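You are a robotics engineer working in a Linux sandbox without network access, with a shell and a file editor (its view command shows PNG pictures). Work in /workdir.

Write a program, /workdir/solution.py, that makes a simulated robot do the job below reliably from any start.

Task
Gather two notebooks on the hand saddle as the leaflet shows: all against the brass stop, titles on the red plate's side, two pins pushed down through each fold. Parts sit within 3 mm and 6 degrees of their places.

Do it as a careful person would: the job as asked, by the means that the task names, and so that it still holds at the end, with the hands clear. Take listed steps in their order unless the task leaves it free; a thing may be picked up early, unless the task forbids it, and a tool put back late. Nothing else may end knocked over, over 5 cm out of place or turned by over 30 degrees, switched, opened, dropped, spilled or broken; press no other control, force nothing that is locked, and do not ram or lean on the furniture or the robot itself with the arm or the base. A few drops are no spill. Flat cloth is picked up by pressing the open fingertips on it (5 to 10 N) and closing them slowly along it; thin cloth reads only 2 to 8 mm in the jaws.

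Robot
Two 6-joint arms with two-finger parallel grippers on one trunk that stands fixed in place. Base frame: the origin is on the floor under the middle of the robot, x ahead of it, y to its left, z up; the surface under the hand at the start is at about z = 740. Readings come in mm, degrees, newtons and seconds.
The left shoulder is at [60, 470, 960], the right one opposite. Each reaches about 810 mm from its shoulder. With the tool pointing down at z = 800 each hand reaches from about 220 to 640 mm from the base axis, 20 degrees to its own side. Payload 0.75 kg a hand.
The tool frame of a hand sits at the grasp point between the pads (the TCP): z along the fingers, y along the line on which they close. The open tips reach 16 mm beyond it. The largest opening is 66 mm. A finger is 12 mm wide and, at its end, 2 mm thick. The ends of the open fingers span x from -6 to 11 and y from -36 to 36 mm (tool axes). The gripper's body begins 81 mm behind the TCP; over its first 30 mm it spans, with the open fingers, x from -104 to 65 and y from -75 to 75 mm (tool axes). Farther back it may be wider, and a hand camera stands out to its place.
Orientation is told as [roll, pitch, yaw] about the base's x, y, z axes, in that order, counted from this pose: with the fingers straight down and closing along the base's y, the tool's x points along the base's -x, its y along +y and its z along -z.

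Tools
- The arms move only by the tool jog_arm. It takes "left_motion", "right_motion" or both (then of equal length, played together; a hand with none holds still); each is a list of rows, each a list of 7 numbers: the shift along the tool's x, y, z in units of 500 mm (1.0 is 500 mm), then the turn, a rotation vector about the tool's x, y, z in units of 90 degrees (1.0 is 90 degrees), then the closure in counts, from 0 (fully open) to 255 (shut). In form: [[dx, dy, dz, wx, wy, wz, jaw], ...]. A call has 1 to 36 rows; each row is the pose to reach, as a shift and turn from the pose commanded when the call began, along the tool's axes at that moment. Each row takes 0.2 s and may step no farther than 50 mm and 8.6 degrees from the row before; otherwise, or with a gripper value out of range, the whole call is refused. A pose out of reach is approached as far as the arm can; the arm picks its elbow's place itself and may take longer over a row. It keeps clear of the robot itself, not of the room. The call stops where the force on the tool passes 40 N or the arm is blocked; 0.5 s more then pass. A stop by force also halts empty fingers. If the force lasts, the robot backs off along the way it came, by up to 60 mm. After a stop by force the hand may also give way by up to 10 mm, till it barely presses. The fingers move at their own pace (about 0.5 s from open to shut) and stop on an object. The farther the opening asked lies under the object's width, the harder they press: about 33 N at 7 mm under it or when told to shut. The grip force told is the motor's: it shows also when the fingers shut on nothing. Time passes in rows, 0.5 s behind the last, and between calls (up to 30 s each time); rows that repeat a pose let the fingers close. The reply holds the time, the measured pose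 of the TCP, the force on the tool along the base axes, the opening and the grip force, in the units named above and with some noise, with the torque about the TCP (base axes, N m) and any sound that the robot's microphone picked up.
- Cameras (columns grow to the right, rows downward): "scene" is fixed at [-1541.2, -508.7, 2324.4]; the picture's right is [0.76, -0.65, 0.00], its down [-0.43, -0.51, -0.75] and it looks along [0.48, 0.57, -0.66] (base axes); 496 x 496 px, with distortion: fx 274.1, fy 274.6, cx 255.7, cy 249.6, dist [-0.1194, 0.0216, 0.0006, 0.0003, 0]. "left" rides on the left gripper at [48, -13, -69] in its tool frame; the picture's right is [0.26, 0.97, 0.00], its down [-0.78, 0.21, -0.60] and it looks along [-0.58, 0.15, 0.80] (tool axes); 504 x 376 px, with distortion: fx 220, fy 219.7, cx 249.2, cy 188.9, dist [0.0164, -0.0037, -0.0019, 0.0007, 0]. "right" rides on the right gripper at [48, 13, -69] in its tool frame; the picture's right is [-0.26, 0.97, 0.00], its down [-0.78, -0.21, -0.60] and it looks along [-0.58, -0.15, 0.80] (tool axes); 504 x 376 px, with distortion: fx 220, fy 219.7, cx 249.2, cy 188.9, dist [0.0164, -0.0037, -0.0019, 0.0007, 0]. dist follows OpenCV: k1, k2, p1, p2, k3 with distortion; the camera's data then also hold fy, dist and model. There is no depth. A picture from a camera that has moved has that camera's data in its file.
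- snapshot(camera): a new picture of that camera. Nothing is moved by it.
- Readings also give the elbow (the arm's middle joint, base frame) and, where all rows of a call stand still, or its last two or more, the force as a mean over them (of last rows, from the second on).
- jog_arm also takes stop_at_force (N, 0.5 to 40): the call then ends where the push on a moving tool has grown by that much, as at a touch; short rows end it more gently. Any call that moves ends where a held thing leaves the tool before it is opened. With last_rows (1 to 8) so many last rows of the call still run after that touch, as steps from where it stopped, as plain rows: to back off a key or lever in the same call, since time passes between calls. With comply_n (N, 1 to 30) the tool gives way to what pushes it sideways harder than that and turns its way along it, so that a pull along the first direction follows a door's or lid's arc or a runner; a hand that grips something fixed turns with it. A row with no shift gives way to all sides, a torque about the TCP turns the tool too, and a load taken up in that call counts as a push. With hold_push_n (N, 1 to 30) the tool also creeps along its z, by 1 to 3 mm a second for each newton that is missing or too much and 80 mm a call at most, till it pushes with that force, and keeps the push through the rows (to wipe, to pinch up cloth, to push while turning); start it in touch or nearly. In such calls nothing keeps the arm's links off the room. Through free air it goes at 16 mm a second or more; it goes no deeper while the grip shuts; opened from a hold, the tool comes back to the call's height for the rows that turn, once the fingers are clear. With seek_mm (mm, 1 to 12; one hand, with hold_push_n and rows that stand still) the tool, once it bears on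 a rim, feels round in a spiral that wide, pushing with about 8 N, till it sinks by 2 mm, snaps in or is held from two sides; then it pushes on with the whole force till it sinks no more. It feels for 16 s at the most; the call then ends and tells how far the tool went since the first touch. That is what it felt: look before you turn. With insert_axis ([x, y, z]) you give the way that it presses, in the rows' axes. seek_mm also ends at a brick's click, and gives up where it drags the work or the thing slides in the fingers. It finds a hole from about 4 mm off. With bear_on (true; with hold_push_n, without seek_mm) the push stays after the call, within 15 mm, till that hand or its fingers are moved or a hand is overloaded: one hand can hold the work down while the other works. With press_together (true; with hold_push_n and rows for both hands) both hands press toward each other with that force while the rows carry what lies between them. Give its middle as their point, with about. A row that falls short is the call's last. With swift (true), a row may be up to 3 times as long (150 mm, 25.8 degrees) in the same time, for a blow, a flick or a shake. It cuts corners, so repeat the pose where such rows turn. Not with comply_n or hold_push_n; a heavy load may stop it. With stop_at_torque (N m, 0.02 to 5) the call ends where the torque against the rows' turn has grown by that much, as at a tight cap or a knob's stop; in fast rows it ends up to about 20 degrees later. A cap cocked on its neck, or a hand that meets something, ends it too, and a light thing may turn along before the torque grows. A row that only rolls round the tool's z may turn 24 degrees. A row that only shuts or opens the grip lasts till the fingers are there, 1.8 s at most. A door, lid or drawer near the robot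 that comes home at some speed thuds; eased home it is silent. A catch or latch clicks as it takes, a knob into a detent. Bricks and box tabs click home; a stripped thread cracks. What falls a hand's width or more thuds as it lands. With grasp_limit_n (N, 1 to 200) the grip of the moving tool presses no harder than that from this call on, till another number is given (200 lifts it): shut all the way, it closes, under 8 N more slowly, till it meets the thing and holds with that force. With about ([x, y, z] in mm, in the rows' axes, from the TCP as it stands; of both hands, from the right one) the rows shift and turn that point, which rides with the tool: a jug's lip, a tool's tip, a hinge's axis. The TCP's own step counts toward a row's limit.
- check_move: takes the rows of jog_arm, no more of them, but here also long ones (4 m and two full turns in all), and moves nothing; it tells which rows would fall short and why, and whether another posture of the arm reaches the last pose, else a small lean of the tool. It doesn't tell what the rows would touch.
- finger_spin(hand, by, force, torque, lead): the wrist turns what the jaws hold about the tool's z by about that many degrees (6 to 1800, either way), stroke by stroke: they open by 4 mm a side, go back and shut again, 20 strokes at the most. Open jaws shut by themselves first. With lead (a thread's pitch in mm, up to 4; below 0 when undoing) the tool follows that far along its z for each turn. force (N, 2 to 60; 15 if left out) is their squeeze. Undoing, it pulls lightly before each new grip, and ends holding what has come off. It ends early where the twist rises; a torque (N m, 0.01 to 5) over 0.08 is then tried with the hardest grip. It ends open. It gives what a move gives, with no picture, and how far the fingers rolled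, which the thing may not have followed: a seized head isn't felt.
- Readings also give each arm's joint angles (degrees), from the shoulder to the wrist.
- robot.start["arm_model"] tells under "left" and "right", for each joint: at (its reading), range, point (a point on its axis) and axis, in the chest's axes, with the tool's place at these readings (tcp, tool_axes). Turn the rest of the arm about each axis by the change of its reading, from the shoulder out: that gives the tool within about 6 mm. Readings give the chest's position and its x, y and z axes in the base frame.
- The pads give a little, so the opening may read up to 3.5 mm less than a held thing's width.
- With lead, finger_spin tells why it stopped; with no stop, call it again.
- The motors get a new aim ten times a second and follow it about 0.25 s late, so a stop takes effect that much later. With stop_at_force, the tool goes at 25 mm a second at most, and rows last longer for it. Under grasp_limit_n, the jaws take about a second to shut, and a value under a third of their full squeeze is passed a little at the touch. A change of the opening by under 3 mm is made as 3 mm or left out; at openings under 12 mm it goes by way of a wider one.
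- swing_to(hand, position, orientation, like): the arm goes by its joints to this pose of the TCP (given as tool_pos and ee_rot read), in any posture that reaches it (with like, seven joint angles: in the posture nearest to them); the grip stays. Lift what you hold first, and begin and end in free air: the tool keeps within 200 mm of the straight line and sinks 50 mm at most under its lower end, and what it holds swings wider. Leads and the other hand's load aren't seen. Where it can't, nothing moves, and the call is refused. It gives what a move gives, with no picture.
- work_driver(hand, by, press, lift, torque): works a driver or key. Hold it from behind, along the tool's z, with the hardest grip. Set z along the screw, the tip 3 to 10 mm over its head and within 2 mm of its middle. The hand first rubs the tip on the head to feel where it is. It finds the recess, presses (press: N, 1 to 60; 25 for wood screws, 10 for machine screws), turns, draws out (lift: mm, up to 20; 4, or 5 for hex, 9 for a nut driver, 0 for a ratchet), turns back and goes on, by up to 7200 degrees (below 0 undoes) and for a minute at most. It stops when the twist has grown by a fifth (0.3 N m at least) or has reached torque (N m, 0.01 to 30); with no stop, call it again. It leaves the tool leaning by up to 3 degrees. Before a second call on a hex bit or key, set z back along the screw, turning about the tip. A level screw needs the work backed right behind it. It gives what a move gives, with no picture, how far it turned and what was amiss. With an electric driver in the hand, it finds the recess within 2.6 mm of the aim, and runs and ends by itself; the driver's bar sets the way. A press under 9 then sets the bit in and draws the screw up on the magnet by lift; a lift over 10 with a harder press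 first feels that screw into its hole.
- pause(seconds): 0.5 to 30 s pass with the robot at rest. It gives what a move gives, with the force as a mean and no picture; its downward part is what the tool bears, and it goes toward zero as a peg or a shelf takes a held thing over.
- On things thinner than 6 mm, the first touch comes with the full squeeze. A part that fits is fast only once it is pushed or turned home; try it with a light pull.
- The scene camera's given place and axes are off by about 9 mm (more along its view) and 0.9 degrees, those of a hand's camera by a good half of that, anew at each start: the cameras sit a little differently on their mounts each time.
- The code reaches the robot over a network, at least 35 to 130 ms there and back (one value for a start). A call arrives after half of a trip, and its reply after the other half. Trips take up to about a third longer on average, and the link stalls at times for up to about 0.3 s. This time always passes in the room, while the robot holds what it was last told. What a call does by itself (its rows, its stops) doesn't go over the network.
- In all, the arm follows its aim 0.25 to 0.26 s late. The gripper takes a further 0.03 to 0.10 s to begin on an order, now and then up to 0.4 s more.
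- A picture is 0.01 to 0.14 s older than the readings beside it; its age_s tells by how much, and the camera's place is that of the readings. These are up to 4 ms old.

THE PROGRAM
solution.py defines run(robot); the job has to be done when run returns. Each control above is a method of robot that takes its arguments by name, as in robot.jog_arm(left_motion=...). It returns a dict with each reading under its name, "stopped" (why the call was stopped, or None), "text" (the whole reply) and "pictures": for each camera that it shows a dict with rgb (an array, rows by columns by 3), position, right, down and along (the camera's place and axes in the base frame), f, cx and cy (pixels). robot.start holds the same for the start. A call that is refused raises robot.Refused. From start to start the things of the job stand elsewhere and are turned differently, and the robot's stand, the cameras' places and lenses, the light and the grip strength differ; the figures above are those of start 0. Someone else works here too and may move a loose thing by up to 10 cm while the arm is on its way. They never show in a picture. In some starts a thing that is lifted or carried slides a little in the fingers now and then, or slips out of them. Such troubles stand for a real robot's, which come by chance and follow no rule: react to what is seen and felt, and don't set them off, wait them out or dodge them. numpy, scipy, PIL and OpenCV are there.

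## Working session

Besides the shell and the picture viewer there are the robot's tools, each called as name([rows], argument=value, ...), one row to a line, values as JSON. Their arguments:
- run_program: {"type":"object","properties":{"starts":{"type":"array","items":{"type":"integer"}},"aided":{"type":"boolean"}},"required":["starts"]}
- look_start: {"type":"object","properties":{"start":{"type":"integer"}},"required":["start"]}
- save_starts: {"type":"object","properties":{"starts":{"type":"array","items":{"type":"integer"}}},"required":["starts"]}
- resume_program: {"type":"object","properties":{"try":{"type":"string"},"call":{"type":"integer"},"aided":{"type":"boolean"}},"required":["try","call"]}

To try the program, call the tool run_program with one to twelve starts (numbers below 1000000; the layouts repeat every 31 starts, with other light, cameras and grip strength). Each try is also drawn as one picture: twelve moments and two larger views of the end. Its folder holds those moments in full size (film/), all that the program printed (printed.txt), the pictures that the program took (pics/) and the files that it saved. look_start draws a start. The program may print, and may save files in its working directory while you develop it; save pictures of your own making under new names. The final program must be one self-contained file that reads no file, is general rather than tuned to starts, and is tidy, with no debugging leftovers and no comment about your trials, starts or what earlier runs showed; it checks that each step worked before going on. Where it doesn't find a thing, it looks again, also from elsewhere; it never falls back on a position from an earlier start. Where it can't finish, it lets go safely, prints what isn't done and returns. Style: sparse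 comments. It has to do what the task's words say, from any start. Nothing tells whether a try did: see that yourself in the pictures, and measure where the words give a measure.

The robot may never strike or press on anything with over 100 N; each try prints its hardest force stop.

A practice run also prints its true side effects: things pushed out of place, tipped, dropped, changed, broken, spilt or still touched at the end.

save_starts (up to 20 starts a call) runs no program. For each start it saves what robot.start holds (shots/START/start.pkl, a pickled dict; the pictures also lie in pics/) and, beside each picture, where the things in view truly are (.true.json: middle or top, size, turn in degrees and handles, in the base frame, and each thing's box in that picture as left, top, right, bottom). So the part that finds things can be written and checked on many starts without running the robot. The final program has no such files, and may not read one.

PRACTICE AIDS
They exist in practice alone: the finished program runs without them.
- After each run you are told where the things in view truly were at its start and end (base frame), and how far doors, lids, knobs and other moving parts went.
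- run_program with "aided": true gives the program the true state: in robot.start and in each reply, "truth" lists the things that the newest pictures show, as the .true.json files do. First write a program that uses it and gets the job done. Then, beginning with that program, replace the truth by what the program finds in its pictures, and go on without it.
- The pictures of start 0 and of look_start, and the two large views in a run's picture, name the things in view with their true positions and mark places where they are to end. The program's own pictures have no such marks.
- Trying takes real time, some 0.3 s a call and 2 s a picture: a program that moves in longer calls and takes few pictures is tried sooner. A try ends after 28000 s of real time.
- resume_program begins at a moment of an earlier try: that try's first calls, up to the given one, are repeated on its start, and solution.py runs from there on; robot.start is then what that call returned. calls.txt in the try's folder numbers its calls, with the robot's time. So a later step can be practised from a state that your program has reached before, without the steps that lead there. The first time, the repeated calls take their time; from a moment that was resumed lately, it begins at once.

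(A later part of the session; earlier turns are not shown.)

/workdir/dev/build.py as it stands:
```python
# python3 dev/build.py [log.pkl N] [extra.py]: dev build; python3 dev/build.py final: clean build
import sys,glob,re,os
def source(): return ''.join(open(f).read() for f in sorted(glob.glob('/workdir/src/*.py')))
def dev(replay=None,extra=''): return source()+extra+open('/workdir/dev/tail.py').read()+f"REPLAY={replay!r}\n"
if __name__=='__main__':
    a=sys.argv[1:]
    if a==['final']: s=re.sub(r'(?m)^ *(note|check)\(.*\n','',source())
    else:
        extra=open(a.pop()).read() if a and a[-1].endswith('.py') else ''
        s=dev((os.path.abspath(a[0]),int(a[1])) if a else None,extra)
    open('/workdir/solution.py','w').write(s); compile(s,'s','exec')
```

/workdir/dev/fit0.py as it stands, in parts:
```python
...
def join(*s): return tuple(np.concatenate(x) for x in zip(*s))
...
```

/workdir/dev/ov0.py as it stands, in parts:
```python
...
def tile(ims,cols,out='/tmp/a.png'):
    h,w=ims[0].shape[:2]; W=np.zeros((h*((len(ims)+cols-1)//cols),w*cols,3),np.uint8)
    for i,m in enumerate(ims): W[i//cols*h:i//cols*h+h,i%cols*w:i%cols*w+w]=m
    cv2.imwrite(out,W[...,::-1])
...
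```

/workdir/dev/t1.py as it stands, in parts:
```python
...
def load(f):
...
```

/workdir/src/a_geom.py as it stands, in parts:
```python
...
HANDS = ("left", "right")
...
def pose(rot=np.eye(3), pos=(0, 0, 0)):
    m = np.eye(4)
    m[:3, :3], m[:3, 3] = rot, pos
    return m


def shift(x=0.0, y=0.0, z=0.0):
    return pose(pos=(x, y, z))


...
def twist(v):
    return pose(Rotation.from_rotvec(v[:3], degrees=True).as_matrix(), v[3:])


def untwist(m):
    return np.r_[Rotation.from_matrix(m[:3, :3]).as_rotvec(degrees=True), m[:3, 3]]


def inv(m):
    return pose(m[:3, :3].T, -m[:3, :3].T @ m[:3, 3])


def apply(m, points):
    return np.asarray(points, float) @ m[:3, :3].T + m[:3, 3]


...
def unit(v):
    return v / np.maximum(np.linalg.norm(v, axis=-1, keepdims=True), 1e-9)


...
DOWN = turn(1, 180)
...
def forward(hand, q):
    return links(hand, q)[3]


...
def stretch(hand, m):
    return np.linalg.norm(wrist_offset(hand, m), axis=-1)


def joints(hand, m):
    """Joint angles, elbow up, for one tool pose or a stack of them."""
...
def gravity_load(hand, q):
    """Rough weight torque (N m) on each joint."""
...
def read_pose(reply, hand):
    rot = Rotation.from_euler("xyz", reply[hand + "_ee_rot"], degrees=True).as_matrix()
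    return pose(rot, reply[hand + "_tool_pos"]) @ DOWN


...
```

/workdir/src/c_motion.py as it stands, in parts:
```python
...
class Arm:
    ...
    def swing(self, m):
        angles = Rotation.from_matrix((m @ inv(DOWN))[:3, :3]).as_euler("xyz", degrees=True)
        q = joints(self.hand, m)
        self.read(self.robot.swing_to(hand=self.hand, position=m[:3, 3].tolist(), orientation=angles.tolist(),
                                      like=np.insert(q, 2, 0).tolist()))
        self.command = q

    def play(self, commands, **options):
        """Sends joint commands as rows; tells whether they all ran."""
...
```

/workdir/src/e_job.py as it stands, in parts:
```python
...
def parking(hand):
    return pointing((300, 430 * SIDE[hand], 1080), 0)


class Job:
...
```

```bash
cd /workdir; cut -c1-150 runs/016_start0/printed.txt | sed 's/ sup[^ ]* S[^ ]*//; s/ rpy\[[^]]*\]//; s/inhand//' | grep -v 'near red' | head -70
```

```text
[203] pin plan -39.0 left 0.1 along-16 across-20 off-39 cam-1
[205] pick red est[ -23.1 -185.8   29.3] true[ -24.3 -186.6   30.0] y0 t3
[207] pick red est[ -22.7 -185.7   29.4] true[ -24.3 -186.6   30.0] y0 t3
[210] grip 11.5 [0.5 0.5 0.0]
[212] held red est[ -22.7 -186.3   70.3] true[ -25.3 -187.6   71.0] y0 t2 F[ 1.2 -3.4 -3.4] o11.5
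[219] near 10 tip [ 2.5 -1.9  9.3]  [25.6  0.6 57.5]
[225] near 9 tip [ 1.1 -0.1  4.0]  [25.0  0.3 57.9]
[231] near 9 tip [1.0 0.4 4.2]  [24.9  0.1 58.1]
[237] near 9 tip [5.5 0.8 6.8]  [24.9 -0.0 58.1]
[243] near 10 tip [ 2.7 -0.1  6.1]  [24.8 -0.1 58.2]
[250] in-7 8 tip [ 2.3 -4.0 -6.8]  [25.4 -0.2 57.9]
[250] in-7 red est[-36.5  -3.6 162.2] true[-36.1  -3.4 162.0] y20 t0 F[-8.6  6.9 -0.1] o11.5
[253] in-18 7 tip [  8.0  -6.7 -18.4]  [24.7  0.1 58.1]
[253] in-18 red est[-31.2  -7.0 150.6] true[-31.1  -7.5 150.0] y20 t1 F[-2.0 -1.2  4.9] o11.5
[262] near 10 tip [ 3.8 -0.9 11.0]  [26.4 -0.4 57.3]
[267] near 10 tip [ 2.3 -0.1  5.4]  [26.4 -0.3 57.2]
[270] near 10 tip [2.0 0.4 5.2]  [26.4 -0.3 57.4]
[273] in-7 10 tip [4.1 0.5 0.0]  [26.2 -0.3 57.3]
[273] in-7 red est[-35.3   0.3 169.0] true[-35.0   0.6 169.0] y20 t1 F[ 6.7 -7.2  1.5] o11.5
[276] in-18 8 tip [  0.1   5.7 -14.2]  [26.3 -0.2 57.2]
[276] in-18 red est[-39.0   5.2 154.8] true[-38.9   5.7 154.0] y20 t2 F[ 2.6 -0.8  4.0] o11.5
[285] near 10 tip [ 1.9 -0.6  3.6]  [26.4 -0.2 57.3]
[291] near 10 tip [0.8 1.8 3.2]  [26.1 -0.1 57.4]
[297] near 10 tip [-0.4  1.1  2.7]  [26.1 -0.1 57.4]
[300] in-7 10 tip [ 1.4  2.3 -4.5]  [26.2 -0.1 57.4]
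[300] in-7 red est[-37.7   2.3 164.5] true[-37.0   1.6 164.0] y21 t1 F[ 9.2 -8.8 -0.6] o11.5
[303] in-18 9 tip [  2.0   5.4 -13.0]  [26.0 -0.1 57.4]
[303] in-18 red est[-37.4   4.9 156.0] true[-36.9   4.6 156.0] y20 t2 F[ 1.8 -0.7  4.3] o11.5
[312] near 10 tip [ 0.0 -0.1  7.9]  [26.0 -0.1 57.5]
[318] near 10 tip [-0.6 -0.1  4.8]  [26.1  0.0 57.5]
[324] near 10 tip [-2.5 -0.3  3.7]  [26.4 -0.0 57.4]
[327] in-7 10 tip [-0.6  0.0 -4.8]  [26.1 -0.1 57.4]
[327] in-7 red est[-39.8  -0.1 164.2] true[-40.0  -0.3 164.0] y20 t1 F[ 9.7 -8.7 -0.1] o11.5
[330] in-18 7 tip [ -0.4  -0.3 -17.5]  [26.0 -0.2 57.4]
[330] in-18 red est[-39.5  -0.3 151.5] true[-39.0  -0.3 151.0] y20 t1 F[-1.1  0.4  2.3] o11.5
[339] near 10 tip [ 2.1 -3.2  7.2]  [26.2 -0.1 57.3]
[345] near 10 tip [ 2.1 -1.9  7.1]  [26.0 -0.1 57.5]
[351] near 10 tip [ 0.5 -2.0  3.9]  [26.5 -0.1 57.4]
[354] in-7 10 tip [ 0.5 -1.9 -4.5]  [26.2 -0.1 57.3]
[354] in-7 red est[-38.5  -2.1 164.5] true[-38.0  -2.3 164.0] y21 t1 F[ 9.6 -8.2 -0.2] o11.5
[357] in-18 7 tip [ -0.8  -1.3 -18.3]  [26.4 -0.2 57.2]
[357] in-18 red est[-39.7  -1.3 150.7] true[-39.0  -1.3 150.0] y21 t1 F[ 1.9 -0.9  2.2] o11.5
[366] near 10 tip [ 0.2 -0.1  6.0]  [26.2 -0.1 57.5]
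[369] in-7 10 tip [-0.1  0.7 -5.4]  [26.0 -0.1 57.4]
[369] in-7 red est[-39.2   0.5 163.6] true[-39.0   0.7 164.0] y21 t1 F[ 9.9 -8.2 -0.4] o11.5
[372] in-18 5 tip [  0.6  -0.3 -18.4]  [26.2 -0.2 57.1]
[372] in-18 red est[-38.3  -0.1 150.6] true[-38.0  -0.3 151.0] y21 t1 F[-0.4 -0.1  2.2] o11.5
[375] in-46 0 tip [  0.6   0.2 -42.2]  [26.5 -0.6 56.8]
[375] in-46 red est[-38.7   0.3 126.8] true[-39.0   0.7 127.0] y21 t0 F[-0.8  0.3 11.3] o11.5
[378] done red est[-38.4   0.6 126.6] true[-39.0   0.7 127.0] y21 t1
[387] press red est[-38.4   0.6 126.6] true[-38.0   0.7 127.0] y21 t3
[387] [-0.7  0.1 12.4] [ 1.0 -2.6  2.9]
[389] press red est[-38.4   0.6 126.6] true[-38.0   0.7 127.0] y22 t3
[389] [-0.8  0.6 15.6] [ 2.5 -3.7  2.9]
[391] press red est[-38.4   0.6 126.6] true[-38.0   0.7 127.0] y22 t3
[391] [-4.4  4.1 18.8] [ 3.3 -4.5  2.7]
[393] press red est[-38.4   0.6 126.6] true[-38.0   0.7 127.0] y23 t4
[393] [-3.5  2.7 22.1] [ 4.3 -5.3  2.7]
[395] press red est[-38.4   0.6 126.6] true[-38.0   0.7 127.0] y24 t4
[395] [-6.0  4.5 27.4] [ 5.5 -6.2  2.6]
[397] end red est[-37.9   1.3 127.3] true[-38.0   0.7 127.0] y24 t3
[397] cpu 38
```

```bash
cd /workdir; cat > dev/k2.py <<'E'
# joint-level trace from a log: commanded pose integrated from rows
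import sys,pickle; sys.path[:0]=['.','dev']
import build; exec(build.dev())
np.set_printoptions(precision=2,sign=' ')
def trace(f,hand):
    L=pickle.load(open(f,'rb')); out=[]; cmd=read_pose(L['start'],hand)
    for k,(n,kw,r) in enumerate(L['log']):
        if isinstance(r,str): continue
        if n=='swing_to' and kw['hand']==hand: cmd=pose(Rotation.from_euler('xyz',kw['orientation'],degrees=True).as_matrix(),kw['position'])@DOWN; out.append((k+1,[joints(hand,cmd)],joints(hand,read_pose(r,hand)),r))
        if n=='jog_arm' and hand+'_motion' in kw:
            ms=[cmd@twist(np.r_[np.array(w[3:6])*90,np.array(w[:3])*500]) for w in kw[hand+'_motion']]; cmd=ms[-1]
            out.append((k+1,[joints(hand,m) for m in ms],joints(hand,read_pose(r,hand)),r))
    return out
if __name__=='__main__':
    hand=sys.argv[2]; T=trace(sys.argv[1],hand); a,b=map(int,sys.argv[3:5])
    for (k0,c0,q0,_),(k,c,q,r) in zip(T,T[1:]):
        if a<=k<=b: print(k,len(c),'dc',c[-1]-c0[-1],'dq',q-q0,'q-c',q-c[-1],'dtip',(apply(forward(hand,q),(26,0,57))-apply(forward(hand,q0),(26,0,57))).round(1),round(stretch(hand,forward(hand,q))),round(stretch(hand,forward(hand,c[-1]))))
    print(q,gravity_load(hand,q))
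E
python3 dev/k2.py runs/016_start0/log.pkl left 213 276 | sed 's/0\.\([0-9]\)/.\1/g; s/  */ /g'
```

```text
213 13 dc [-15.93 14.91 -49.86 -.76 37.35 5.26] dq [-16.01 13.56 -49.60 -.69 37.08 5.23] q-c [-.10 .51 .61 .12 .13 -.26] dtip [ 186.40 21.80 127.40] 571 572
217 7 dc [ .64 -4.39 1.47 -.71 -11.32 .27] dq [ .59 -2.46 9.35 -.52 -1.49 .41] q-c [-.15 2.44 -.50 .31 .96 -.13] dtip [ .20 -7.40 -2.80] 552 551
220 2 dc [-.40 .00 .52 -.18 -.49 -.27] dq [ .02 -.19 1.05 -.63 -1.26 -.02] q-c [ .26 2.25 .02 -.13 .19 .13] dtip [ 1.90 1.20 -3.00] 550 550
221 2 dc [ .00 .00 .37 .00 -.62 -.00] dq [-.01 -.01 .11 -.01 -.20 .01] q-c [ .26 2.24 -.25 -.14 .62 .13] dtip [ .30 -.20 -.30] 549 549
222 2 dc [ .00 .00 .13 -.00 .00 -.00] dq [ .01 -.05 .50 -.02 -.35 .04] q-c [ .26 2.19 .12 -.16 .27 .17] dtip [-.70 .60 -2.30] 548 549
223 2 dc [-.00 -.00 -.43 .00 .25 .00] dq [-.01 -.02 -.03 .01 .15 -.02] q-c [ .26 2.17 .52 -.15 .17 .15] dtip [-.30 .40 .20] 548 550
226 2 dc [-.00 .00 .00 -.50 .45 .00] dq [-.13 -.01 -.16 .01 .15 -.22] q-c [ .13 2.16 .36 .36 -.12 -.07] dtip [ 1.10 1.00 .90] 549 550
227 2 dc [ .53 -.00 .00 -.00 -.00 .00] dq [ .25 -.11 .19 -.04 -.17 .08] q-c [-.15 2.05 .55 .33 -.29 .00] dtip [-1.80 -1.90 .20] 548 550
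228 2 dc [-.35 .00 -.00 -.06 .00 -.00] dq [-.01 -.03 -.07 -.44 .08 -.22] q-c [ .19 2.02 .48 -.05 -.22 -.21] dtip [ 1.40 1.40 .70] 549 550
229 2 dc [ .00 .00 .82 .26 -1.08 .19] dq [-.01 .01 .26 -.05 -.34 .48] q-c [ .18 2.03 -.07 -.35 .52 .08] dtip [ .10 -.10 -1.30] 548 548
232 2 dc [ .00 .00 -.00 -.00 .79 .00] dq [ .00 -.02 .52 .30 -.10 -.08] q-c [ .18 2.01 .44 -.05 -.37 .00] dtip [-2.30 .60 -3.20] 547 548
233 2 dc [-.00 -.00 -.44 -.40 .12 .00] dq [-.03 -.06 .05 .07 .10 -.16] q-c [ .15 1.95 .93 .43 -.39 -.16] dtip [-.40 .50 .10] 547 549
234 2 dc [-.00 -.00 -.45 -.22 -.00 .00] dq [-.04 -.07 -.42 -.47 .27 -.14] q-c [ .11 1.89 .97 .18 -.12 -.31] dtip [ 2.40 1.10 3.20] 548 550
235 2 dc [ .52 -.00 -.08 .50 -1.08 .13] dq [ .27 -.05 .04 .16 -1.25 .58] q-c [-.14 1.84 1.09 -.16 -.29 .15] dtip [ .90 -6.50 2.40] 548 550
238 2 dc [-.38 .01 1.08 -.50 .75 .00] dq [ .02 .02 .36 -.29 .71 -.13] q-c [ .26 1.85 .37 .05 -.33 .02] dtip [-2.60 4.10 -3.80] 547 548
239 2 dc [-.13 -.00 -.31 -.14 .12 .00] dq [-.16 -.00 -.12 -.11 .63 .05] q-c [ .23 1.85 .56 .08 .18 .07] dtip [ .10 3.10 -.10] 547 548
240 2 dc [-.00 -.00 -.24 .00 -1.00 -.00] dq [-.03 -.10 -.08 .04 -.72 -.09] q-c [ .20 1.75 .72 .11 .46 -.02] dtip [ 2.60 -2.40 2.80] 547 549
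241 2 dc [ .57 -.00 .00 -.00 .44 .00] dq [ .21 .02 -.09 -.07 -.03 -.03] q-c [-.16 1.77 .63 .04 -.01 -.05] dtip [-1.00 -1.80 .50] 547 549
244 2 dc [-.32 .00 .56 -.00 .39 .33] dq [ .03 -.04 .28 -.18 .19 .38] q-c [ .19 1.72 .35 -.13 -.21 -.00] dtip [-1.30 1.60 -1.70] 547 548
245 2 dc [-.10 -.00 -.15 .00 -1.06 -.00] dq [-.16 .02 .11 .31 -.45 -.29] q-c [ .13 1.74 .61 .17 .41 -.29] dtip [ 1.30 -.50 -.30] 546 548
246 2 dc [-.00 -.00 -.12 -.11 .47 .00] dq [-.01 -.05 .06 -.35 -.08 .55] q-c [ .11 1.69 .80 -.06 -.14 .25] dtip [ .90 .80 .30] 546 548
247 2 dc [ .50 -.00 -.09 -.00 .21 -.06] dq [ .35 .01 -.46 .13 .73 -.26] q-c [-.04 1.70 .43 .07 .38 .05] dtip [-3.30 -2.30 1.80] 547 548
248 7 dc [-.31 3.17 -1.43 -.32 1.26 .46] dq [ .07 1.72 -1.01 -.06 .83 .58] q-c [ .34 .25 .84 .33 -.04 .18] dtip [ -.90 .00 -12.90] 550 552
251 7 dc [-.04 -.19 3.30 .01 -3.87 -.27] dq [ .56 .11 2.24 -.00 -2.97 -.10] q-c [ .94 .56 -.21 .32 .86 .35] dtip [ -3.70 -5.50 -11.70] 545 544
254 9 dc [-.18 -2.20 -6.25 1.09 7.37 -.58] dq [-.95 -.68 -5.04 .88 6.17 -1.02] q-c [ .17 2.08 1.00 .11 -.35 -.09] dtip [ 5.10 6.40 31.50] 556 558
256 4 dc [ .09 2.00 -3.07 -.36 3.00 .43] dq [-.01 .42 -3.90 -.22 3.61 .32] q-c [ .07 .50 .17 .26 .25 -.19] dtip [ 2.20 -.30 16.40] 564 564
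260 6 dc [ .64 -2.52 5.63 -.94 -6.05 .72] dq [ .49 -.59 4.87 -1.31 -5.41 1.04] q-c [-.08 2.43 -.59 -.11 .89 .12] dtip [ .40 -2.10 -17.90] 554 552
263 2 dc [-.24 2.43 .24 -.40 -.14 -.08] dq [ .02 .62 .89 -.38 -.91 .04] q-c [ .19 .63 .06 -.09 .12 .23] dtip [ .00 1.50 -11.20] 552 552
264 2 dc [-.00 -.01 -1.11 .00 .81 .00] dq [-.00 .19 -1.11 .00 1.01 -.18] q-c [ .19 .83 .06 -.09 .31 .05] dtip [ .80 -.40 3.90] 554 554
265 2 dc [-.00 -.00 -.62 -.00 .64 .00] dq [-.02 -.04 -.32 .04 .46 -.07] q-c [ .17 .79 .36 -.05 .13 -.02] dtip [-.20 .40 1.90] 555 556
268 2 dc [-.06 .00 .20 -.00 .00 -.00] dq [-.03 -.00 .01 -.05 -.01 -.08] q-c [ .20 .78 .17 -.10 .11 -.11] dtip [ .40 .40 .00] 555 555
271 7 dc [ .06 -2.75 4.98 .05 -5.59 .49] dq [-.04 -1.38 4.18 .18 -4.87 .62] q-c [ .09 2.15 -.64 .02 .83 .02] dtip [ .30 -2.50 -5.80] 546 544
274 9 dc [ .02 2.56 1.00 -.35 -1.44 -.23] dq [-.43 .73 1.41 -.43 -2.09 -.48] q-c [-.35 .32 -.23 -.06 .18 -.22] dtip [ 4.60 3.90 -13.90] 542 542
[44.23 35.31 59.71 -4.43 58.06 2.46] [ .00 7.87 3.70 .00 .27 .00]
```

```bash
cd /workdir; python3 - <<'E'
import pickle
L=pickle.load(open('runs/016_start0/log.pkl','rb'))['log']
for k in (231,234): print(L[k][1]); print(L[k][2]['text'][:900]); print(list(L[k][2]))
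E
tail -32 runs/014_start0/solution.py | head -0; cat dev/fr.py; sed -n '228,238p' runs/016_start0/calls.txt | cut -c1-250; sed -n '27,34p' runs/016_start0/calls.txt | cut -c1-250
```

```text
{'left_motion': [[0.005508474613153112, 0.00023271880719948968, -3.804618037429464e-05, -0.0003708588168928593, 0.008778260779614721, 2.726500448722784e-17, 255], [0.005508474613153112, 0.00023271880719948968, -3.804618037429464e-05, -0.0003708588168928593, 0.008778260779614721, 2.726500448722784e-17, 255]]}
time: 393.2
left_tool_pos: [505.4, 52.4, 952.7]
left_ee_rot: [3.3, -27.1, -44.2]
left_wrist_force: [8.1, -8.2, -0.3]
left_wrist_torque: [-0.01, -0.12, -0.04]
left_opening: 11.5
left_finger_force: 32.7
left_joint angles: [44.2, 35.4, 0.0, 62.3, -4.0, 55.3, 2.3]
left_elbow: [218.9, 315.0, 1170.0]
right_tool_pos: [485.7, -54.7, 973.0]
right_ee_rot: [-11.4, -39.5, 92.6]
right_wrist_force: [-1.9, -1.0, 1.2]
right_wrist_torque: [0.03, -0.13, -0.07]
right_opening: 66.0
right_finger_force: 0.1
right_joint angles: [36.4, 28.5, 0.0, 75.1, 33.5, 47.5, -68.7]
right_elbow: [216.9, -353.9, 1195.1]
left joints allow a turn about the tool's z of: [170.0, -170.0]
chest position: [0.1, 0.0, 960.0]
chest axes: [[1.0, 0.0, 0.0], [0.0, 1.0, 0.0], [0.0, 0.0, 1.0]]
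['stopped', 'text', 'time', 'left_tool_pos', 'left_ee_rot', 'left_wrist_force', 'left_wrist_torque', 'left_opening', 'left_finger_force', 'left_joint angles', 'left_elbow', 'right_tool_pos', 'right_ee_rot', 'right_wrist_force', 'right_wrist_torque', 'right_opening', 'right_finger_force', 'right_joint angles', 'right_elbow', "left joints allow a turn about the tool's z of", 'chest position', 'chest axes', 'truth', 'pictures']
{'left_motion': [[-0.008680862631568515, -0.01437816346189345, -0.001529629764646188, 0.00806293954423494, -0.01303017445621059, 0.0003268068768247837, 255], [-0.008680862631568515, -0.01437816346189345, -0.001529629764646188, 0.00806293954423494, -0.01303017445621059, 0.0003268068768247837, 255]]}
time: 396.3
left_tool_pos: [507.1, 48.4, 958.3]
left_ee_rot: [3.4, -28.5, -44.3]
left_wrist_force: [5.4, -5.6, -1.1]
left_wrist_torque: [0.19, 0.08, -0.03]
left_opening: 11.5
left_finger_force: 32.9
left_joint angles: [44.5, 35.3, 0.0, 61.8, -4.2, 54.6, 2.5]
left_elbow: [218.0, 314.9, 1171.1]
right_tool_pos: [485.7, -54.7, 972.8]
right_ee_rot: [-11.3, -39.5, 92.5]
right_wrist_force: [-2.5, -1.3, -0.5]
right_wrist_torque: [0.0, -0.06, -0.03]
right_opening: 66.0
right_finger_force: 0.1
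right_joint angles: [36.4, 28.6, 0.0, 75.1, 33.5, 47.5, -68.7]
right_elbow: [216.9, -353.9, 1195.1]
left joints allow a turn about the tool's z of: [170.0, -170.0]
chest position: [0.1, 0.0, 960.0]
chest axes: [[1.0, 0.0, 0.0], [0.0, 1.0, 0.0], [0.0, 0.0, 1.0]]
['stopped', 'text', 'time', 'left_tool_pos', 'left_ee_rot', 'left_wrist_force', 'left_wrist_torque', 'left_opening', 'left_finger_force', 'left_joint angles', 'left_elbow', 'right_tool_pos', 'right_ee_rot', 'right_wrist_force', 'right_wrist_torque', 'right_opening', 'right_finger_force', 'right_joint angles', 'right_elbow', "left joints allow a turn about the tool's z of", 'chest position', 'chest axes', 'truth', 'pictures']
import sys,pickle; sys.path[:0]=['dev']
exec(open('src/a_geom.py').read()); np.set_printoptions(suppress=True,precision=2,linewidth=200,floatmode='fixed',sign=' ')
def moves(f):
    L=pickle.load(open(f,'rb'))['log']; cmd={}; rd={}; out=[]
    for i,(n,kw,r) in enumerate(L):
        if isinstance(r,str): continue
        if n=='swing_to':
            h=kw['hand']; cmd[h]=pose(Rotation.from_euler('xyz',kw['orientation'],degrees=True).as_matrix(),kw['position'])@DOWN; rd[h]=joints(h,read_pose(r,h))
        if n=='jog_arm':
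            h='left' if 'left_motion' in kw else 'right'; rows=np.array(kw[h+'_motion']); P=[cmd[h]]+[cmd[h]@twist(np.r_[x[3:6]*90,x[:3]*500]) for x in rows]
            Q=joints(h,np.array(P)); cmd[h]=P[-1]; q=joints(h,read_pose(r,h)); out.append(dict(i=i+1,h=h,Q=Q,q0=rd[h],q=q,load=gravity_load(h,q),F=r[h+'_wrist_force'],n=len(rows))); rd[h]=q
    return out
if __name__=='__main__':
  for f in sys.argv[1:]:
    M=moves(f)
    for h in HANDS:
      for j in range(6):
        o=[]
        for d in (1,-1):
            R=np.array([(m['load'][j],m['q'][j]-m['Q'][-1,j]) for m in M if m['h']==h and d*(m['q'][j]-m['q0'][j])>.5 and d*(m['Q'][-1,j]-m['Q'][max(-5,-len(m['Q'])),j])>.05 and (np.diff(m['Q'][-8:,j])*d>-1e-6).all()])
            if len(R)<4: continue
            A=np.c_[np.ones(len(R)),R[:,0]]; x=np.linalg.lstsq(A,R[:,1],rcond=None)[0]; o.append(f"d{d:+} n{len(R)} mean{R[:,1].mean():.2f} load{R[:,0].mean():.1f}±{R[:,0].std():.1f} {x} sd{(R[:,1]-A@x).std():.2f}")
        print(h[0],j,' | '.join(o))
    for m in M:
        if m['n']==2 and m['i']>200: print(m['i'],'dcmd',m['Q'][-1]-m['Q'][0],'dq',m['q']-m['q0'],'lag',m['q']-m['Q'][-1])
228 390.6 s jog_arm
229 391.7 s jog_arm
230 391.8 s snapshot
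231 392.1 s snapshot
232 393.2 s jog_arm
233 394.3 s jog_arm
234 395.3 s jog_arm
235 396.3 s jog_arm
236 396.4 s snapshot
237 396.7 s snapshot
238 397.8 s jog_arm
27 42.4 s jog_arm
28 42.5 s snapshot
29 50.7 s jog_arm
30 55.1 s jog_arm
31 55.3 s snapshot
32 57.9 s jog_arm
33 58.0 s snapshot
34 59.9 s jog_arm
```

```bash
cd /workdir; cat > dev/e6.py <<'E'

def work(self):
    arm=self.arms['left']; self.arms['right'].swing(parking('right'))
    q0=np.array([30,22,50,-20,45,-15.]); d=np.array([.45,.3,.4,.6,.55,.6])
    for mode in (2,8,'swing'):
        arm.swing(forward('left',q0-8*d))
        arm.play([q0-4*d,q0,q0])
        for k in range(1,31):
            if mode=='swing': arm.swing(forward('left',q0+k*d))
            else: arm.play([q0+k*d]*mode)
Job.work=work
E
python3 dev/build.py dev/e6.py
```

```text
(no output)
```

run_program(starts=[0])

```text
start 0: the program ran to its end; ended at 132 s after 97 calls; force stops 0; side effects: none; picture: runs/017_start0/film.png
truly, at the start (base frame, mm): gathering saddle middle [511.0, 14.0, 824.0], turned -89.0 degrees; white folded section middle [342.0, 332.0, 795.0], turned -89.0 degrees; white folded section middle [601.0, -355.0, 795.0], turned -39.0 degrees; yellow folded section middle [341.0, -108.0, 795.0], turned 42.0 degrees; yellow folded section middle [594.0, 333.0, 795.0], turned 75.0 degrees; blue folded section middle [447.0, 303.0, 795.0], turned -89.0 degrees; blue folded section middle [350.0, -308.0, 795.0], turned -89.0 degrees; teal folded cover middle [344.0, 162.0, 795.0], turned -89.0 degrees; purple folded cover middle [455.0, -277.0, 795.0], turned -89.0 degrees; red register pin middle [324.0, 35.0, 782.0], turned -89.0 degrees; red register pin middle [325.0, -15.0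, 782.0], turned -89.0 degrees; red register pin middle [379.0, 36.0, 782.0], turned -89.0 degrees; red register pin middle [380.0, -14.0, 782.0], turned -89.0 degrees; gathering board middle [451.0, 13.0, 757.0], turned -89.0 degrees
truly, at the end (base frame, mm): gathering saddle middle [511.0, 14.0, 824.0], turned -89.0 degrees; white folded section middle [342.0, 332.0, 795.0], turned -89.0 degrees; white folded section middle [601.0, -355.0, 795.0], turned -39.0 degrees; yellow folded section middle [341.0, -108.0, 795.0], turned 42.0 degrees; yellow folded section middle [594.0, 333.0, 795.0], turned 75.0 degrees; blue folded section middle [447.0, 303.0, 795.0], turned -89.0 degrees; blue folded section middle [350.0, -308.0, 795.0], turned -89.0 degrees; teal folded cover middle [344.0, 162.0, 795.0], turned -89.0 degrees; purple folded cover middle [455.0, -277.0, 795.0], turned -89.0 degrees; red register pin middle [324.0, 35.0, 782.0], turned -89.0 degrees; red register pin middle [325.0, -15.0, 782.0], turned -89.0 degrees; red register pin middle [379.0, 36.0, 782.0], turned -89.0 degrees; red register pin middle [380.0, -14.0, 782.0], turned -89.0 degrees; gathering board middle [451.0, 13.0, 757.0], turned -89.0 degrees; gathering leaflet middle [819.0, -4.0, 873.0], turned -98.0 degrees
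[97] cpu 0
```

```bash
cd /workdir; cat > /tmp/k.py <<'E'
import sys; sys.path[:0]=['.','dev']
from k2 import *
T=trace('runs/017_start0/log.pkl','left')
for a in (2,34,66):
    S=T[a:a+30]; R=np.array([q-c[-1] for k,c,q,r in S]); print('mean',R.mean(0),'sd',R.std(0))
    mu=R.mean(0); E=[]
    for k,c,q,r in S:
        m,n=forward('left',q-mu),forward('left',c[-1]); E.append(np.r_[m[:3,3]-n[:3,3],Rotation.from_matrix(m[:3,:3]@n[:3,:3].T).as_rotvec(degrees=True)])
    E=np.array(E); print('cart sd',E.std(0))
    if a!=34:
      for j in range(6): print(j,' '.join(f'{x*100:4.0f}' for x in (R-mu)[:,j]))
    else:
      for j in range(6): print('xyzRPY'[j],' '.join(f'{x*(10 if j<3 else 100):4.0f}' for x in E[:,j]))
E
python3 /tmp/k.py
```

```text
mean [-0.12  0.37  0.34 -0.11 -0.03 -0.15] sd [ 0.09  0.10  0.21  0.23  0.19  0.22]
cart sd [ 0.58  0.66  1.43  0.15  0.25  0.13]
0   -0    4  -11  -12   14   -4   10  -16    1   14  -17  -12    0   -4   15   14    1    5   13   -1    1   -5   -9   -6    7    2    2   -8    5   -1
1   -0   -1   -2    6   13   14    7    6  -10   -9   12  -15    4  -10   -5   34    4   -9    9    0    2    6    1   -5   -1   -3  -10  -18  -15   -5
2   -4   20   27  -33  -11  -34  -25   -9    7   14   25   22  -10   19   16  -25  -18    7   13  -19  -16  -19  -31   14   11   -3    1   57    9   -4
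3    7   31   36   31  -30   28  -31   47  -13   18   15   22   17  -20  -41  -28    9  -33   -5   -1    3   -7   17   -1  -22  -15  -14   19  -18  -21
4   -8   -5   16    9  -15   28   11   12  -17  -13   16  -12   22  -31  -11   57   34  -23   18    5    8   -9   -8  -15   -9    0  -25  -15  -10  -13
5    5   17    2  -35   45  -15   26  -32    8    6   -5  -31  -10   17   30   31   14   38    9  -17  -25  -26  -33  -10    1    2   -9  -28   22    4
mean [-0.10  0.34  0.46 -0.18 -0.06 -0.05] sd [ 0.06  0.08  0.18  0.14  0.14  0.16]
cart sd [ 0.53  0.52  1.23  0.15  0.18  0.11]
x  -10   -0   -5    1    7    1    1    3   -8   -0   -0  -10    2    3    6   -4    7    8    9   -3    2   -6    2    5   -7   -1    3   -6   10    0
y  -11    1   -3    2    4   -1    4    2  -12   -2    3   -0    1    1    4   -2    2   -1    5  -15   -4   -4   -3   -2   -2    7    8   -1    0    7
z  -17  -22    0    4   10  -15   -3   -2   -9    6   -6  -13   10    2   10  -22   -4   15   19   11   19    9    5   22  -16  -11   -9   -1   13   -8
R   -6   40  -16   -2  -21    2   14   -4    6   11   -2   -8  -12   -2    7   -2    0  -24   -9  -26  -11  -15    4   -3   15   10   35    1  -10    7
P   29   31    6  -23  -12   12   -4    8   15  -19    8   28  -18   -4  -12   29   -1  -19  -29   -7  -26    0   -2  -24   23    6   12    1  -19   12
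Y  -12   12   17   -9   12   10  -16    1  -10    3    1    3   11   -6    8   -7   -2   -6   -0   -5   -6   -5   -5  -15  -29   19   12   12   -3   -1
mean [-0.12  0.38  0.23 -0.20  0.02 -0.08] sd [ 0.06  0.12  0.23  0.21  0.22  0.19]
cart sd [ 0.43  0.29  1.20  0.19  0.19  0.11]
0    5    1   -0   -6   -1  -14   -5    9  -10    1   -1    0   -5    7   -3    4    9    3    4    4    9   -1   11    4   -3   -9   -8    1   -1   -5
1  -10    8  -11   30    2    2  -22   -1   -5    5  -20    5  -19    7  -17   -8   10    7   -9    8   -2   17   16    3    0  -12   14   12   -0   -9
2   35    9   35  -12    2  -24   32    9  -19  -10   53    4   21  -29   31    3  -22  -16   18  -26   -4  -38   -1  -13    2   32  -27  -35  -11    2
3   -7    3   17   26   11   32   29  -24   46    7    8   -4   26   -8    8  -12  -32  -20  -28  -34  -27   -9  -24  -26    6   22   19   -9   -6   14
4  -21   12   -4   53   -1   20  -29   13   -4    7  -39   -8  -28   22  -33  -11    6   22  -14   12    9   28   38  -11  -28  -20   24   15   -9  -20
5   30  -19    4  -26  -23  -37  -12   22  -27    1    7   -9   -1   20   10   13   10   -1   30   19   20   -4   20    1  -23  -27  -31   25    8    0
```

```bash
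cd /workdir; cat > /tmp/k.py <<'E'
import sys; sys.path[:0]=['.','dev']
from k2 import *
for hand in HANDS:
  T=trace('runs/016_start0/log.pkl',hand)
  for (k0,c0,q0,_),(k,c,q,r) in zip(T,T[1:]):
    if abs(c[-1]-c0[-1]).max()<.01 and k<130: print(k,len(c),'dq',q-q0,'q-c',q-c[-1])
E
python3 /tmp/k.py | sed 's/0\.\([0-9]\)/.\1/g; s/  */ /g'; python3 - <<'E'
import pickle
L=pickle.load(open('/workdir/runs/016_start0/log.pkl','rb'))
print([k for k in L['start']])
E
```

```text
49 7 dq [-.05 .40 .06 .05 -.16 -.49] q-c [ .04 .44 .16 .05 .05 -.29]
63 3 dq [ .24 .03 .72 .38 -.95 -.31] q-c [-.15 .52 .68 .00 -.18 .03]
74 7 dq [-.00 -.00 -.48 -.26 .64 .15] q-c [ .07 .68 .35 .09 .13 -.05]
88 3 dq [ .60 .54 -.44 -.04 .20 -.11] q-c [ .07 .68 .23 -.37 .46 .21]
26 7 dq [ .03 .16 .04 -.03 .04 .09] q-c [-.16 .44 .22 .37 .25 -.20]
40 3 dq [ .15 .01 .24 .13 -.25 -.25] q-c [-.23 .67 -.30 -.28 .67 .33]
99 7 dq [ .03 .02 -.02 .03 -.01 .12] q-c [-.15 .62 .63 .02 -.18 -.00]
112 3 dq [ .19 .26 -.01 .05 -.02 -.08] q-c [-.09 .80 -.05 -.40 .53 .30]
120 7 dq [-.08 .01 .44 .07 -.61 -.16] q-c [ .06 .38 .24 .00 -.17 -.17]
['stopped', 'text', 'time', 'left_tool_pos', 'left_ee_rot', 'left_wrist_force', 'left_wrist_torque', 'left_opening', 'left_finger_force', 'left_joint angles', 'left_elbow', 'right_tool_pos', 'right_ee_rot', 'right_wrist_force', 'right_wrist_torque', 'right_opening', 'right_finger_force', 'right_joint angles', 'right_elbow', 'chest position', 'chest axes', 'truth', 'pictures', 'arm_model']
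```

```bash
cd /workdir; cat > /tmp/k.py <<'E'
import sys; sys.path[:0]=['.','dev']
from k2 import *
T=trace('runs/017_start0/log.pkl','left'); Rs=[]
for a in (2,34,66):
    S=T[a:a+30]; R=np.array([q-c[-1] for k,c,q,r in S]); Rs.append(R-R.mean(0)); print(S[0][1][-1])
for i,j in ((0,1),(0,2),(1,2)):
    for lag in (-1,0,1): print(i,j,lag,np.array([np.corrcoef(Rs[i][1:-1,k],np.roll(Rs[j],lag,0)[1:-1,k])[0,1] for k in range(6)]))
R=np.concatenate(Rs); print(np.corrcoef(R.T)); print('auto',np.array([np.corrcoef(R[1:,k],R[:-1,k])[0,1] for k in range(6)]))
# reading noise: joint angles vs pose
D=np.array([np.delete(r['left_joint angles'],2)-q for k,c,q,r in T]); print(D.mean(0),D.std(0))
E
python3 /tmp/k.py | sed 's/0\.\([0-9]\)/.\1/g; s/  */ /g'
```

```text
[ 3.45 22.30 5.40 -19.40 45.55 -14.40]
[ 3.45 22.30 5.40 -19.40 45.55 -14.40]
[ 3.45 22.30 5.40 -19.40 45.55 -14.40]
0 1 -1 [-.08 .20 .30 .05 -.25 .13]
0 1 0 [-.16 .02 -.02 -.32 -.34 -.20]
0 1 1 [-.12 -.13 -.11 .02 .10 -.10]
0 2 -1 [ .19 .27 .22 .40 .35 .15]
0 2 0 [-.10 -.24 .13 -.03 -.22 -.09]
0 2 1 [-.09 -.05 -.08 .21 -.21 .02]
1 2 -1 [ .08 -.18 .19 -.20 -.07 -.14]
1 2 0 [-.19 .08 .18 -.33 -.04 -.11]
1 2 1 [ .15 -.08 .39 -.25 -.07 -.32]
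[[ 1.00 .12 -.01 -.66 .13 .70]
 [ .12 1.00 -.66 -.14 .82 -.03]
 [-.01 -.66 1.00 .16 -.54 .12]
 [-.66 -.14 .16 1.00 -.03 -.68]
 [ .13 .82 -.54 -.03 1.00 -.04]
 [ .70 -.03 .12 -.68 -.04 1.00]]
auto [ .03 -.06 .03 .10 -.01 .10]
[-.00 .02 -.05 -.01 .07 -.05] [ .04 .05 .08 .05 .06 .07]
```

```bash
cd /workdir; cat > dev/e6.py <<'E'

def work(self):
    arm=self.arms['left']; self.arms['right'].swing(parking('right'))
    q0=np.array([30,22,50,-20,45,-15.]); d=np.array([.45,.3,.4,.6,.55,.6])
    for s in (.3,.08):
        arm.swing(forward('left',q0-8*d))
        arm.play([q0-4*d,q0,q0])
        for k in range(1,41): arm.play([q0+k*d*s])
    for s in (2,.5):
        arm.swing(forward('left',q0-8*d)); m=forward('left',q0); u=unit(np.array([-.9,.1,-.3]))
        arm.play([joints('left',shift(*-u*20)@m),q0,q0])
        for k in range(1,41): arm.play([joints('left',shift(*u*k*s)@m)])
Job.work=work
E
python3 dev/build.py dev/e6.py
```

```text
(no output)
```

run_program(starts=[0])

```text
start 0: the program ran to its end; ended at 146 s after 169 calls; force stops 0; side effects: none; picture: runs/018_start0/film.png
truly, at the start (base frame, mm): gathering saddle middle [511.0, 14.0, 824.0], turned -89.0 degrees; white folded section middle [342.0, 332.0, 795.0], turned -89.0 degrees; white folded section middle [601.0, -355.0, 795.0], turned -39.0 degrees; yellow folded section middle [341.0, -108.0, 795.0], turned 42.0 degrees; yellow folded section middle [594.0, 333.0, 795.0], turned 75.0 degrees; blue folded section middle [447.0, 303.0, 795.0], turned -89.0 degrees; blue folded section middle [350.0, -308.0, 795.0], turned -89.0 degrees; teal folded cover middle [344.0, 162.0, 795.0], turned -89.0 degrees; purple folded cover middle [455.0, -277.0, 795.0],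 turned -89.0 degrees; red register pin middle [324.0, 35.0, 782.0], turned -89.0 degrees; red register pin middle [325.0, -15.0, 782.0], turned -89.0 degrees; red register pin middle [379.0, 36.0, 782.0], turned -89.0 degrees; red register pin middle [380.0, -14.0, 782.0], turned -89.0 degrees; gathering board middle [451.0, 13.0, 757.0], turned -89.0 degrees
truly, at the end (base frame, mm): gathering saddle middle [511.0, 14.0, 824.0], turned -89.0 degrees; white folded section middle [342.0, 332.0, 795.0], turned -89.0 degrees; white folded section middle [601.0, -355.0, 795.0], turned -39.0 degrees; yellow folded section middle [341.0, -108.0, 795.0], turned 42.0 degrees; yellow folded section middle [594.0, 333.0, 795.0], turned 75.0 degrees; blue folded section middle [447.0, 303.0, 795.0], turned -89.0 degrees; blue folded section middle [350.0, -308.0, 795.0], turned -89.0 degrees; teal folded cover middle [344.0, 162.0, 795.0], turned -89.0 degrees; purple folded cover middle [455.0, -277.0, 795.0], turned -89.0 degrees; red register pin middle [324.0, 35.0, 782.0], turned -89.0 degrees; red register pin middle [325.0, -15.0, 782.0], turned -89.0 degrees; red register pin middle [379.0, 36.0, 782.0], turned -89.0 degrees; red register pin middle [380.0, -14.0, 782.0], turned -89.0 degrees
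[169] cpu 0
```

```bash
cd /workdir; cat > /tmp/k.py <<'E'
import sys; sys.path[:0]=['.','dev']
from k2 import *
T=trace('runs/018_start0/log.pkl','left')
for a in (2,44,86,128):
    S=T[a:a+40]; R=np.array([q-c[-1] for k,c,q,r in S]); print('mean',R.mean(0),'sd',R.std(0),'step',S[1][1][-1]-S[0][1][-1])
    Q=np.array([q for k,c,q,r in S])
    for j in (2,4,0): print(j,' '.join(f'{x*100:.0f}' for x in np.diff(Q[:,j])))
E
python3 /tmp/k.py | sed 's/0\.\([0-9]\)/.\1/g; s/  */ /g'
```

```text
mean [-.14 .44 .38 -.07 .09 -.05] sd [ .07 .10 .17 .23 .20 .21] step [ .14 .09 .12 .18 .17 .18]
2 -3 -2 26 20 8 7 3 31 -6 3 26 10 8 10 14 22 -3 14 53 25 -7 -16 16 18 21 44 -15 -3 17 5 -18 21 24 41 -3 -16 7 13 28
4 49 15 21 -15 2 46 49 -16 2 50 -19 16 13 25 -11 24 43 33 -20 0 40 27 44 -6 -4 3 34 57 -7 28 11 6 -0 2 13 86 -8 20 20
0 36 5 26 -0 8 18 7 17 11 20 3 30 19 6 -1 36 2 9 19 14 6 17 12 24 8 14 5 19 14 22 10 1 31 6 -0 30 4 8 23
mean [-.09 .45 .57 .03 -.05 -.21] sd [ .07 .11 .16 .26 .23 .24] step [ .04 .02 .03 .05 .04 .05]
2 9 9 -10 -6 1 -1 9 1 -3 0 -6 -1 -6 14 2 -5 43 7 -4 -10 5 17 27 -6 2 -10 -4 -4 6 -1 34 -22 -3 -0 12 34 -22 7 32
4 4 60 7 2 -2 -5 1 -1 5 -0 51 2 8 -13 3 6 -19 -6 3 14 -7 -8 -4 3 13 41 3 14 -6 -0 -23 14 3 1 -2 -8 16 -8 -6
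0 -3 3 -3 0 0 5 -7 1 18 4 5 9 1 -3 -1 -0 17 -1 -2 4 -3 4 12 8 4 -0 1 4 8 6 2 12 0 1 -2 7 -1 -3 11
mean [-.07 1.85 -.02 .01 .68 .05] sd [ .07 .17 .16 .13 .15 .14] step [ .10 -.54 .97 -.27 -.37 .34]
2 71 141 89 79 105 105 45 107 58 113 36 74 80 72 72 70 85 81 90 48 85 54 78 51 55 103 44 49 54 92 55 86 40 45 74 45 53 68 65
4 -20 -57 -35 -36 -33 -35 -15 -37 -13 -47 -6 -31 -21 -21 -20 -23 -29 -34 -32 -3 -29 -12 -15 -15 -8 -34 -9 -13 -18 -24 -17 -15 -7 1 -29 -2 -9 -15 -27
0 9 14 13 10 15 9 6 11 19 1 10 6 14 11 25 -0 29 0 14 12 3 17 14 20 8 12 10 3 11 18 18 19 3 22 6 14 5 23 -0
mean [ .01 1.91 .26 -.11 .35 .03] sd [ .11 .09 .15 .18 .10 .21] step [ .02 -.14 .25 -.07 -.10 .08]
2 1 41 45 9 46 29 3 39 1 22 10 74 -5 21 -2 53 22 50 -5 4 50 8 22 9 42 -2 13 43 3 66 7 25 30 9 8 41 25 6 37
4 1 -20 -17 -1 -18 -11 0 -7 1 -7 -16 -40 10 -3 3 -27 -4 -19 6 -2 -20 -5 0 -6 -3 3 -17 -6 0 -33 -2 -8 -5 -10 -4 -5 -24 1 -15
0 1 -9 21 -6 5 -0 -0 16 1 -1 1 3 4 10 1 -2 1 9 1 4 -1 12 -2 4 11 1 -4 9 -0 10 1 7 0 -1 -0 11 -1 9 -2
```

```bash
cd /workdir; cat > /tmp/k.py <<'E'
import sys; sys.path[:0]=['.','dev']
from k2 import *
rng=np.random.default_rng(0)
T=trace('runs/018_start0/log.pkl','left'); T0=trace('runs/017_start0/log.pkl','left')
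def stats(Q,C):
    d=np.diff(Q,axis=0); return np.r_[(Q-C).std(0),d.std(0),np.minimum(d,0).mean(0)*2]
sets=[T[2:42],T[44:84],T0[2:32]]
obs=[stats(np.array([s[2] for s in S]),np.array([s[1][-1] for s in S])) for S in sets]
def Jinv(c):
    m=forward('left',c); return np.linalg.inv(np.array([untwist(inv(m)@forward('left',c+d*.01))*100 for d in np.eye(6)]).T)
Js=[[Jinv(s[1][-1]) for s in S] for S in sets]; Z=rng.normal(size=(40,60,6))
def sim(x):
    out=[]
    for S,J in zip(sets,Js):
        C=np.array([s[1][-1] for s in S]); band=np.abs(x[2:8]); q=np.tile(C[0]-band,(60,1)); Q=[]
        for c,j,z in zip(C,J,Z):
            a=c+(z*np.repeat(x[:2],3))@j.T; q=np.clip(q,a-band,a+band); Q.append(q+rng2[len(Q)])
        Q=np.array(Q); out.append(np.mean([stats(Q[:,k],C) for k in range(60)],0))
    return out
rng2=rng.normal(size=(40,60,6))*np.array([.02,.04,.06,.05,.05,.06])
f=least_squares(lambda x:np.concatenate(sim(x))-np.concatenate(obs),[.2,.4,.19,1,.3,.18,.3,.18],diff_step=.03,max_nfev=15)
print(f.x,np.abs(f.fun).mean())
for a,b in zip(sim(f.x),obs): print(a,b,sep='\n')
E
python3 /tmp/k.py | sed 's/0\.\([0-9]\)/.\1/g; s/  */ /g'
```

```text
[ .14 .04 8.11 1.91 .30 .11 .23 .13] .018859708867889412
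[ .06 .09 .17 .21 .20 .21 .08 .11 .19 .28 .23 .27 -.00 -.02 -.04 -.07 -.04 -.07]
[ .07 .10 .17 .23 .20 .21 .10 .11 .17 .32 .24 .29 -.00 -.02 -.05 -.11 -.05 -.13]
[ .05 .07 .14 .21 .17 .21 .06 .08 .14 .27 .18 .26 -.01 -.03 -.07 -.16 -.08 -.15]
[ .07 .11 .16 .26 .23 .24 .06 .07 .14 .23 .16 .23 -.01 -.02 -.06 -.12 -.06 -.12]
[ .06 .10 .21 .22 .24 .23 .08 .15 .28 .31 .34 .32 .00 -.00 -.01 -.00 -.00 -.00]
[ .09 .10 .21 .23 .19 .22 .13 .14 .26 .33 .27 .30 .00 .00 -.02 -.00 -.00 -.00]
```

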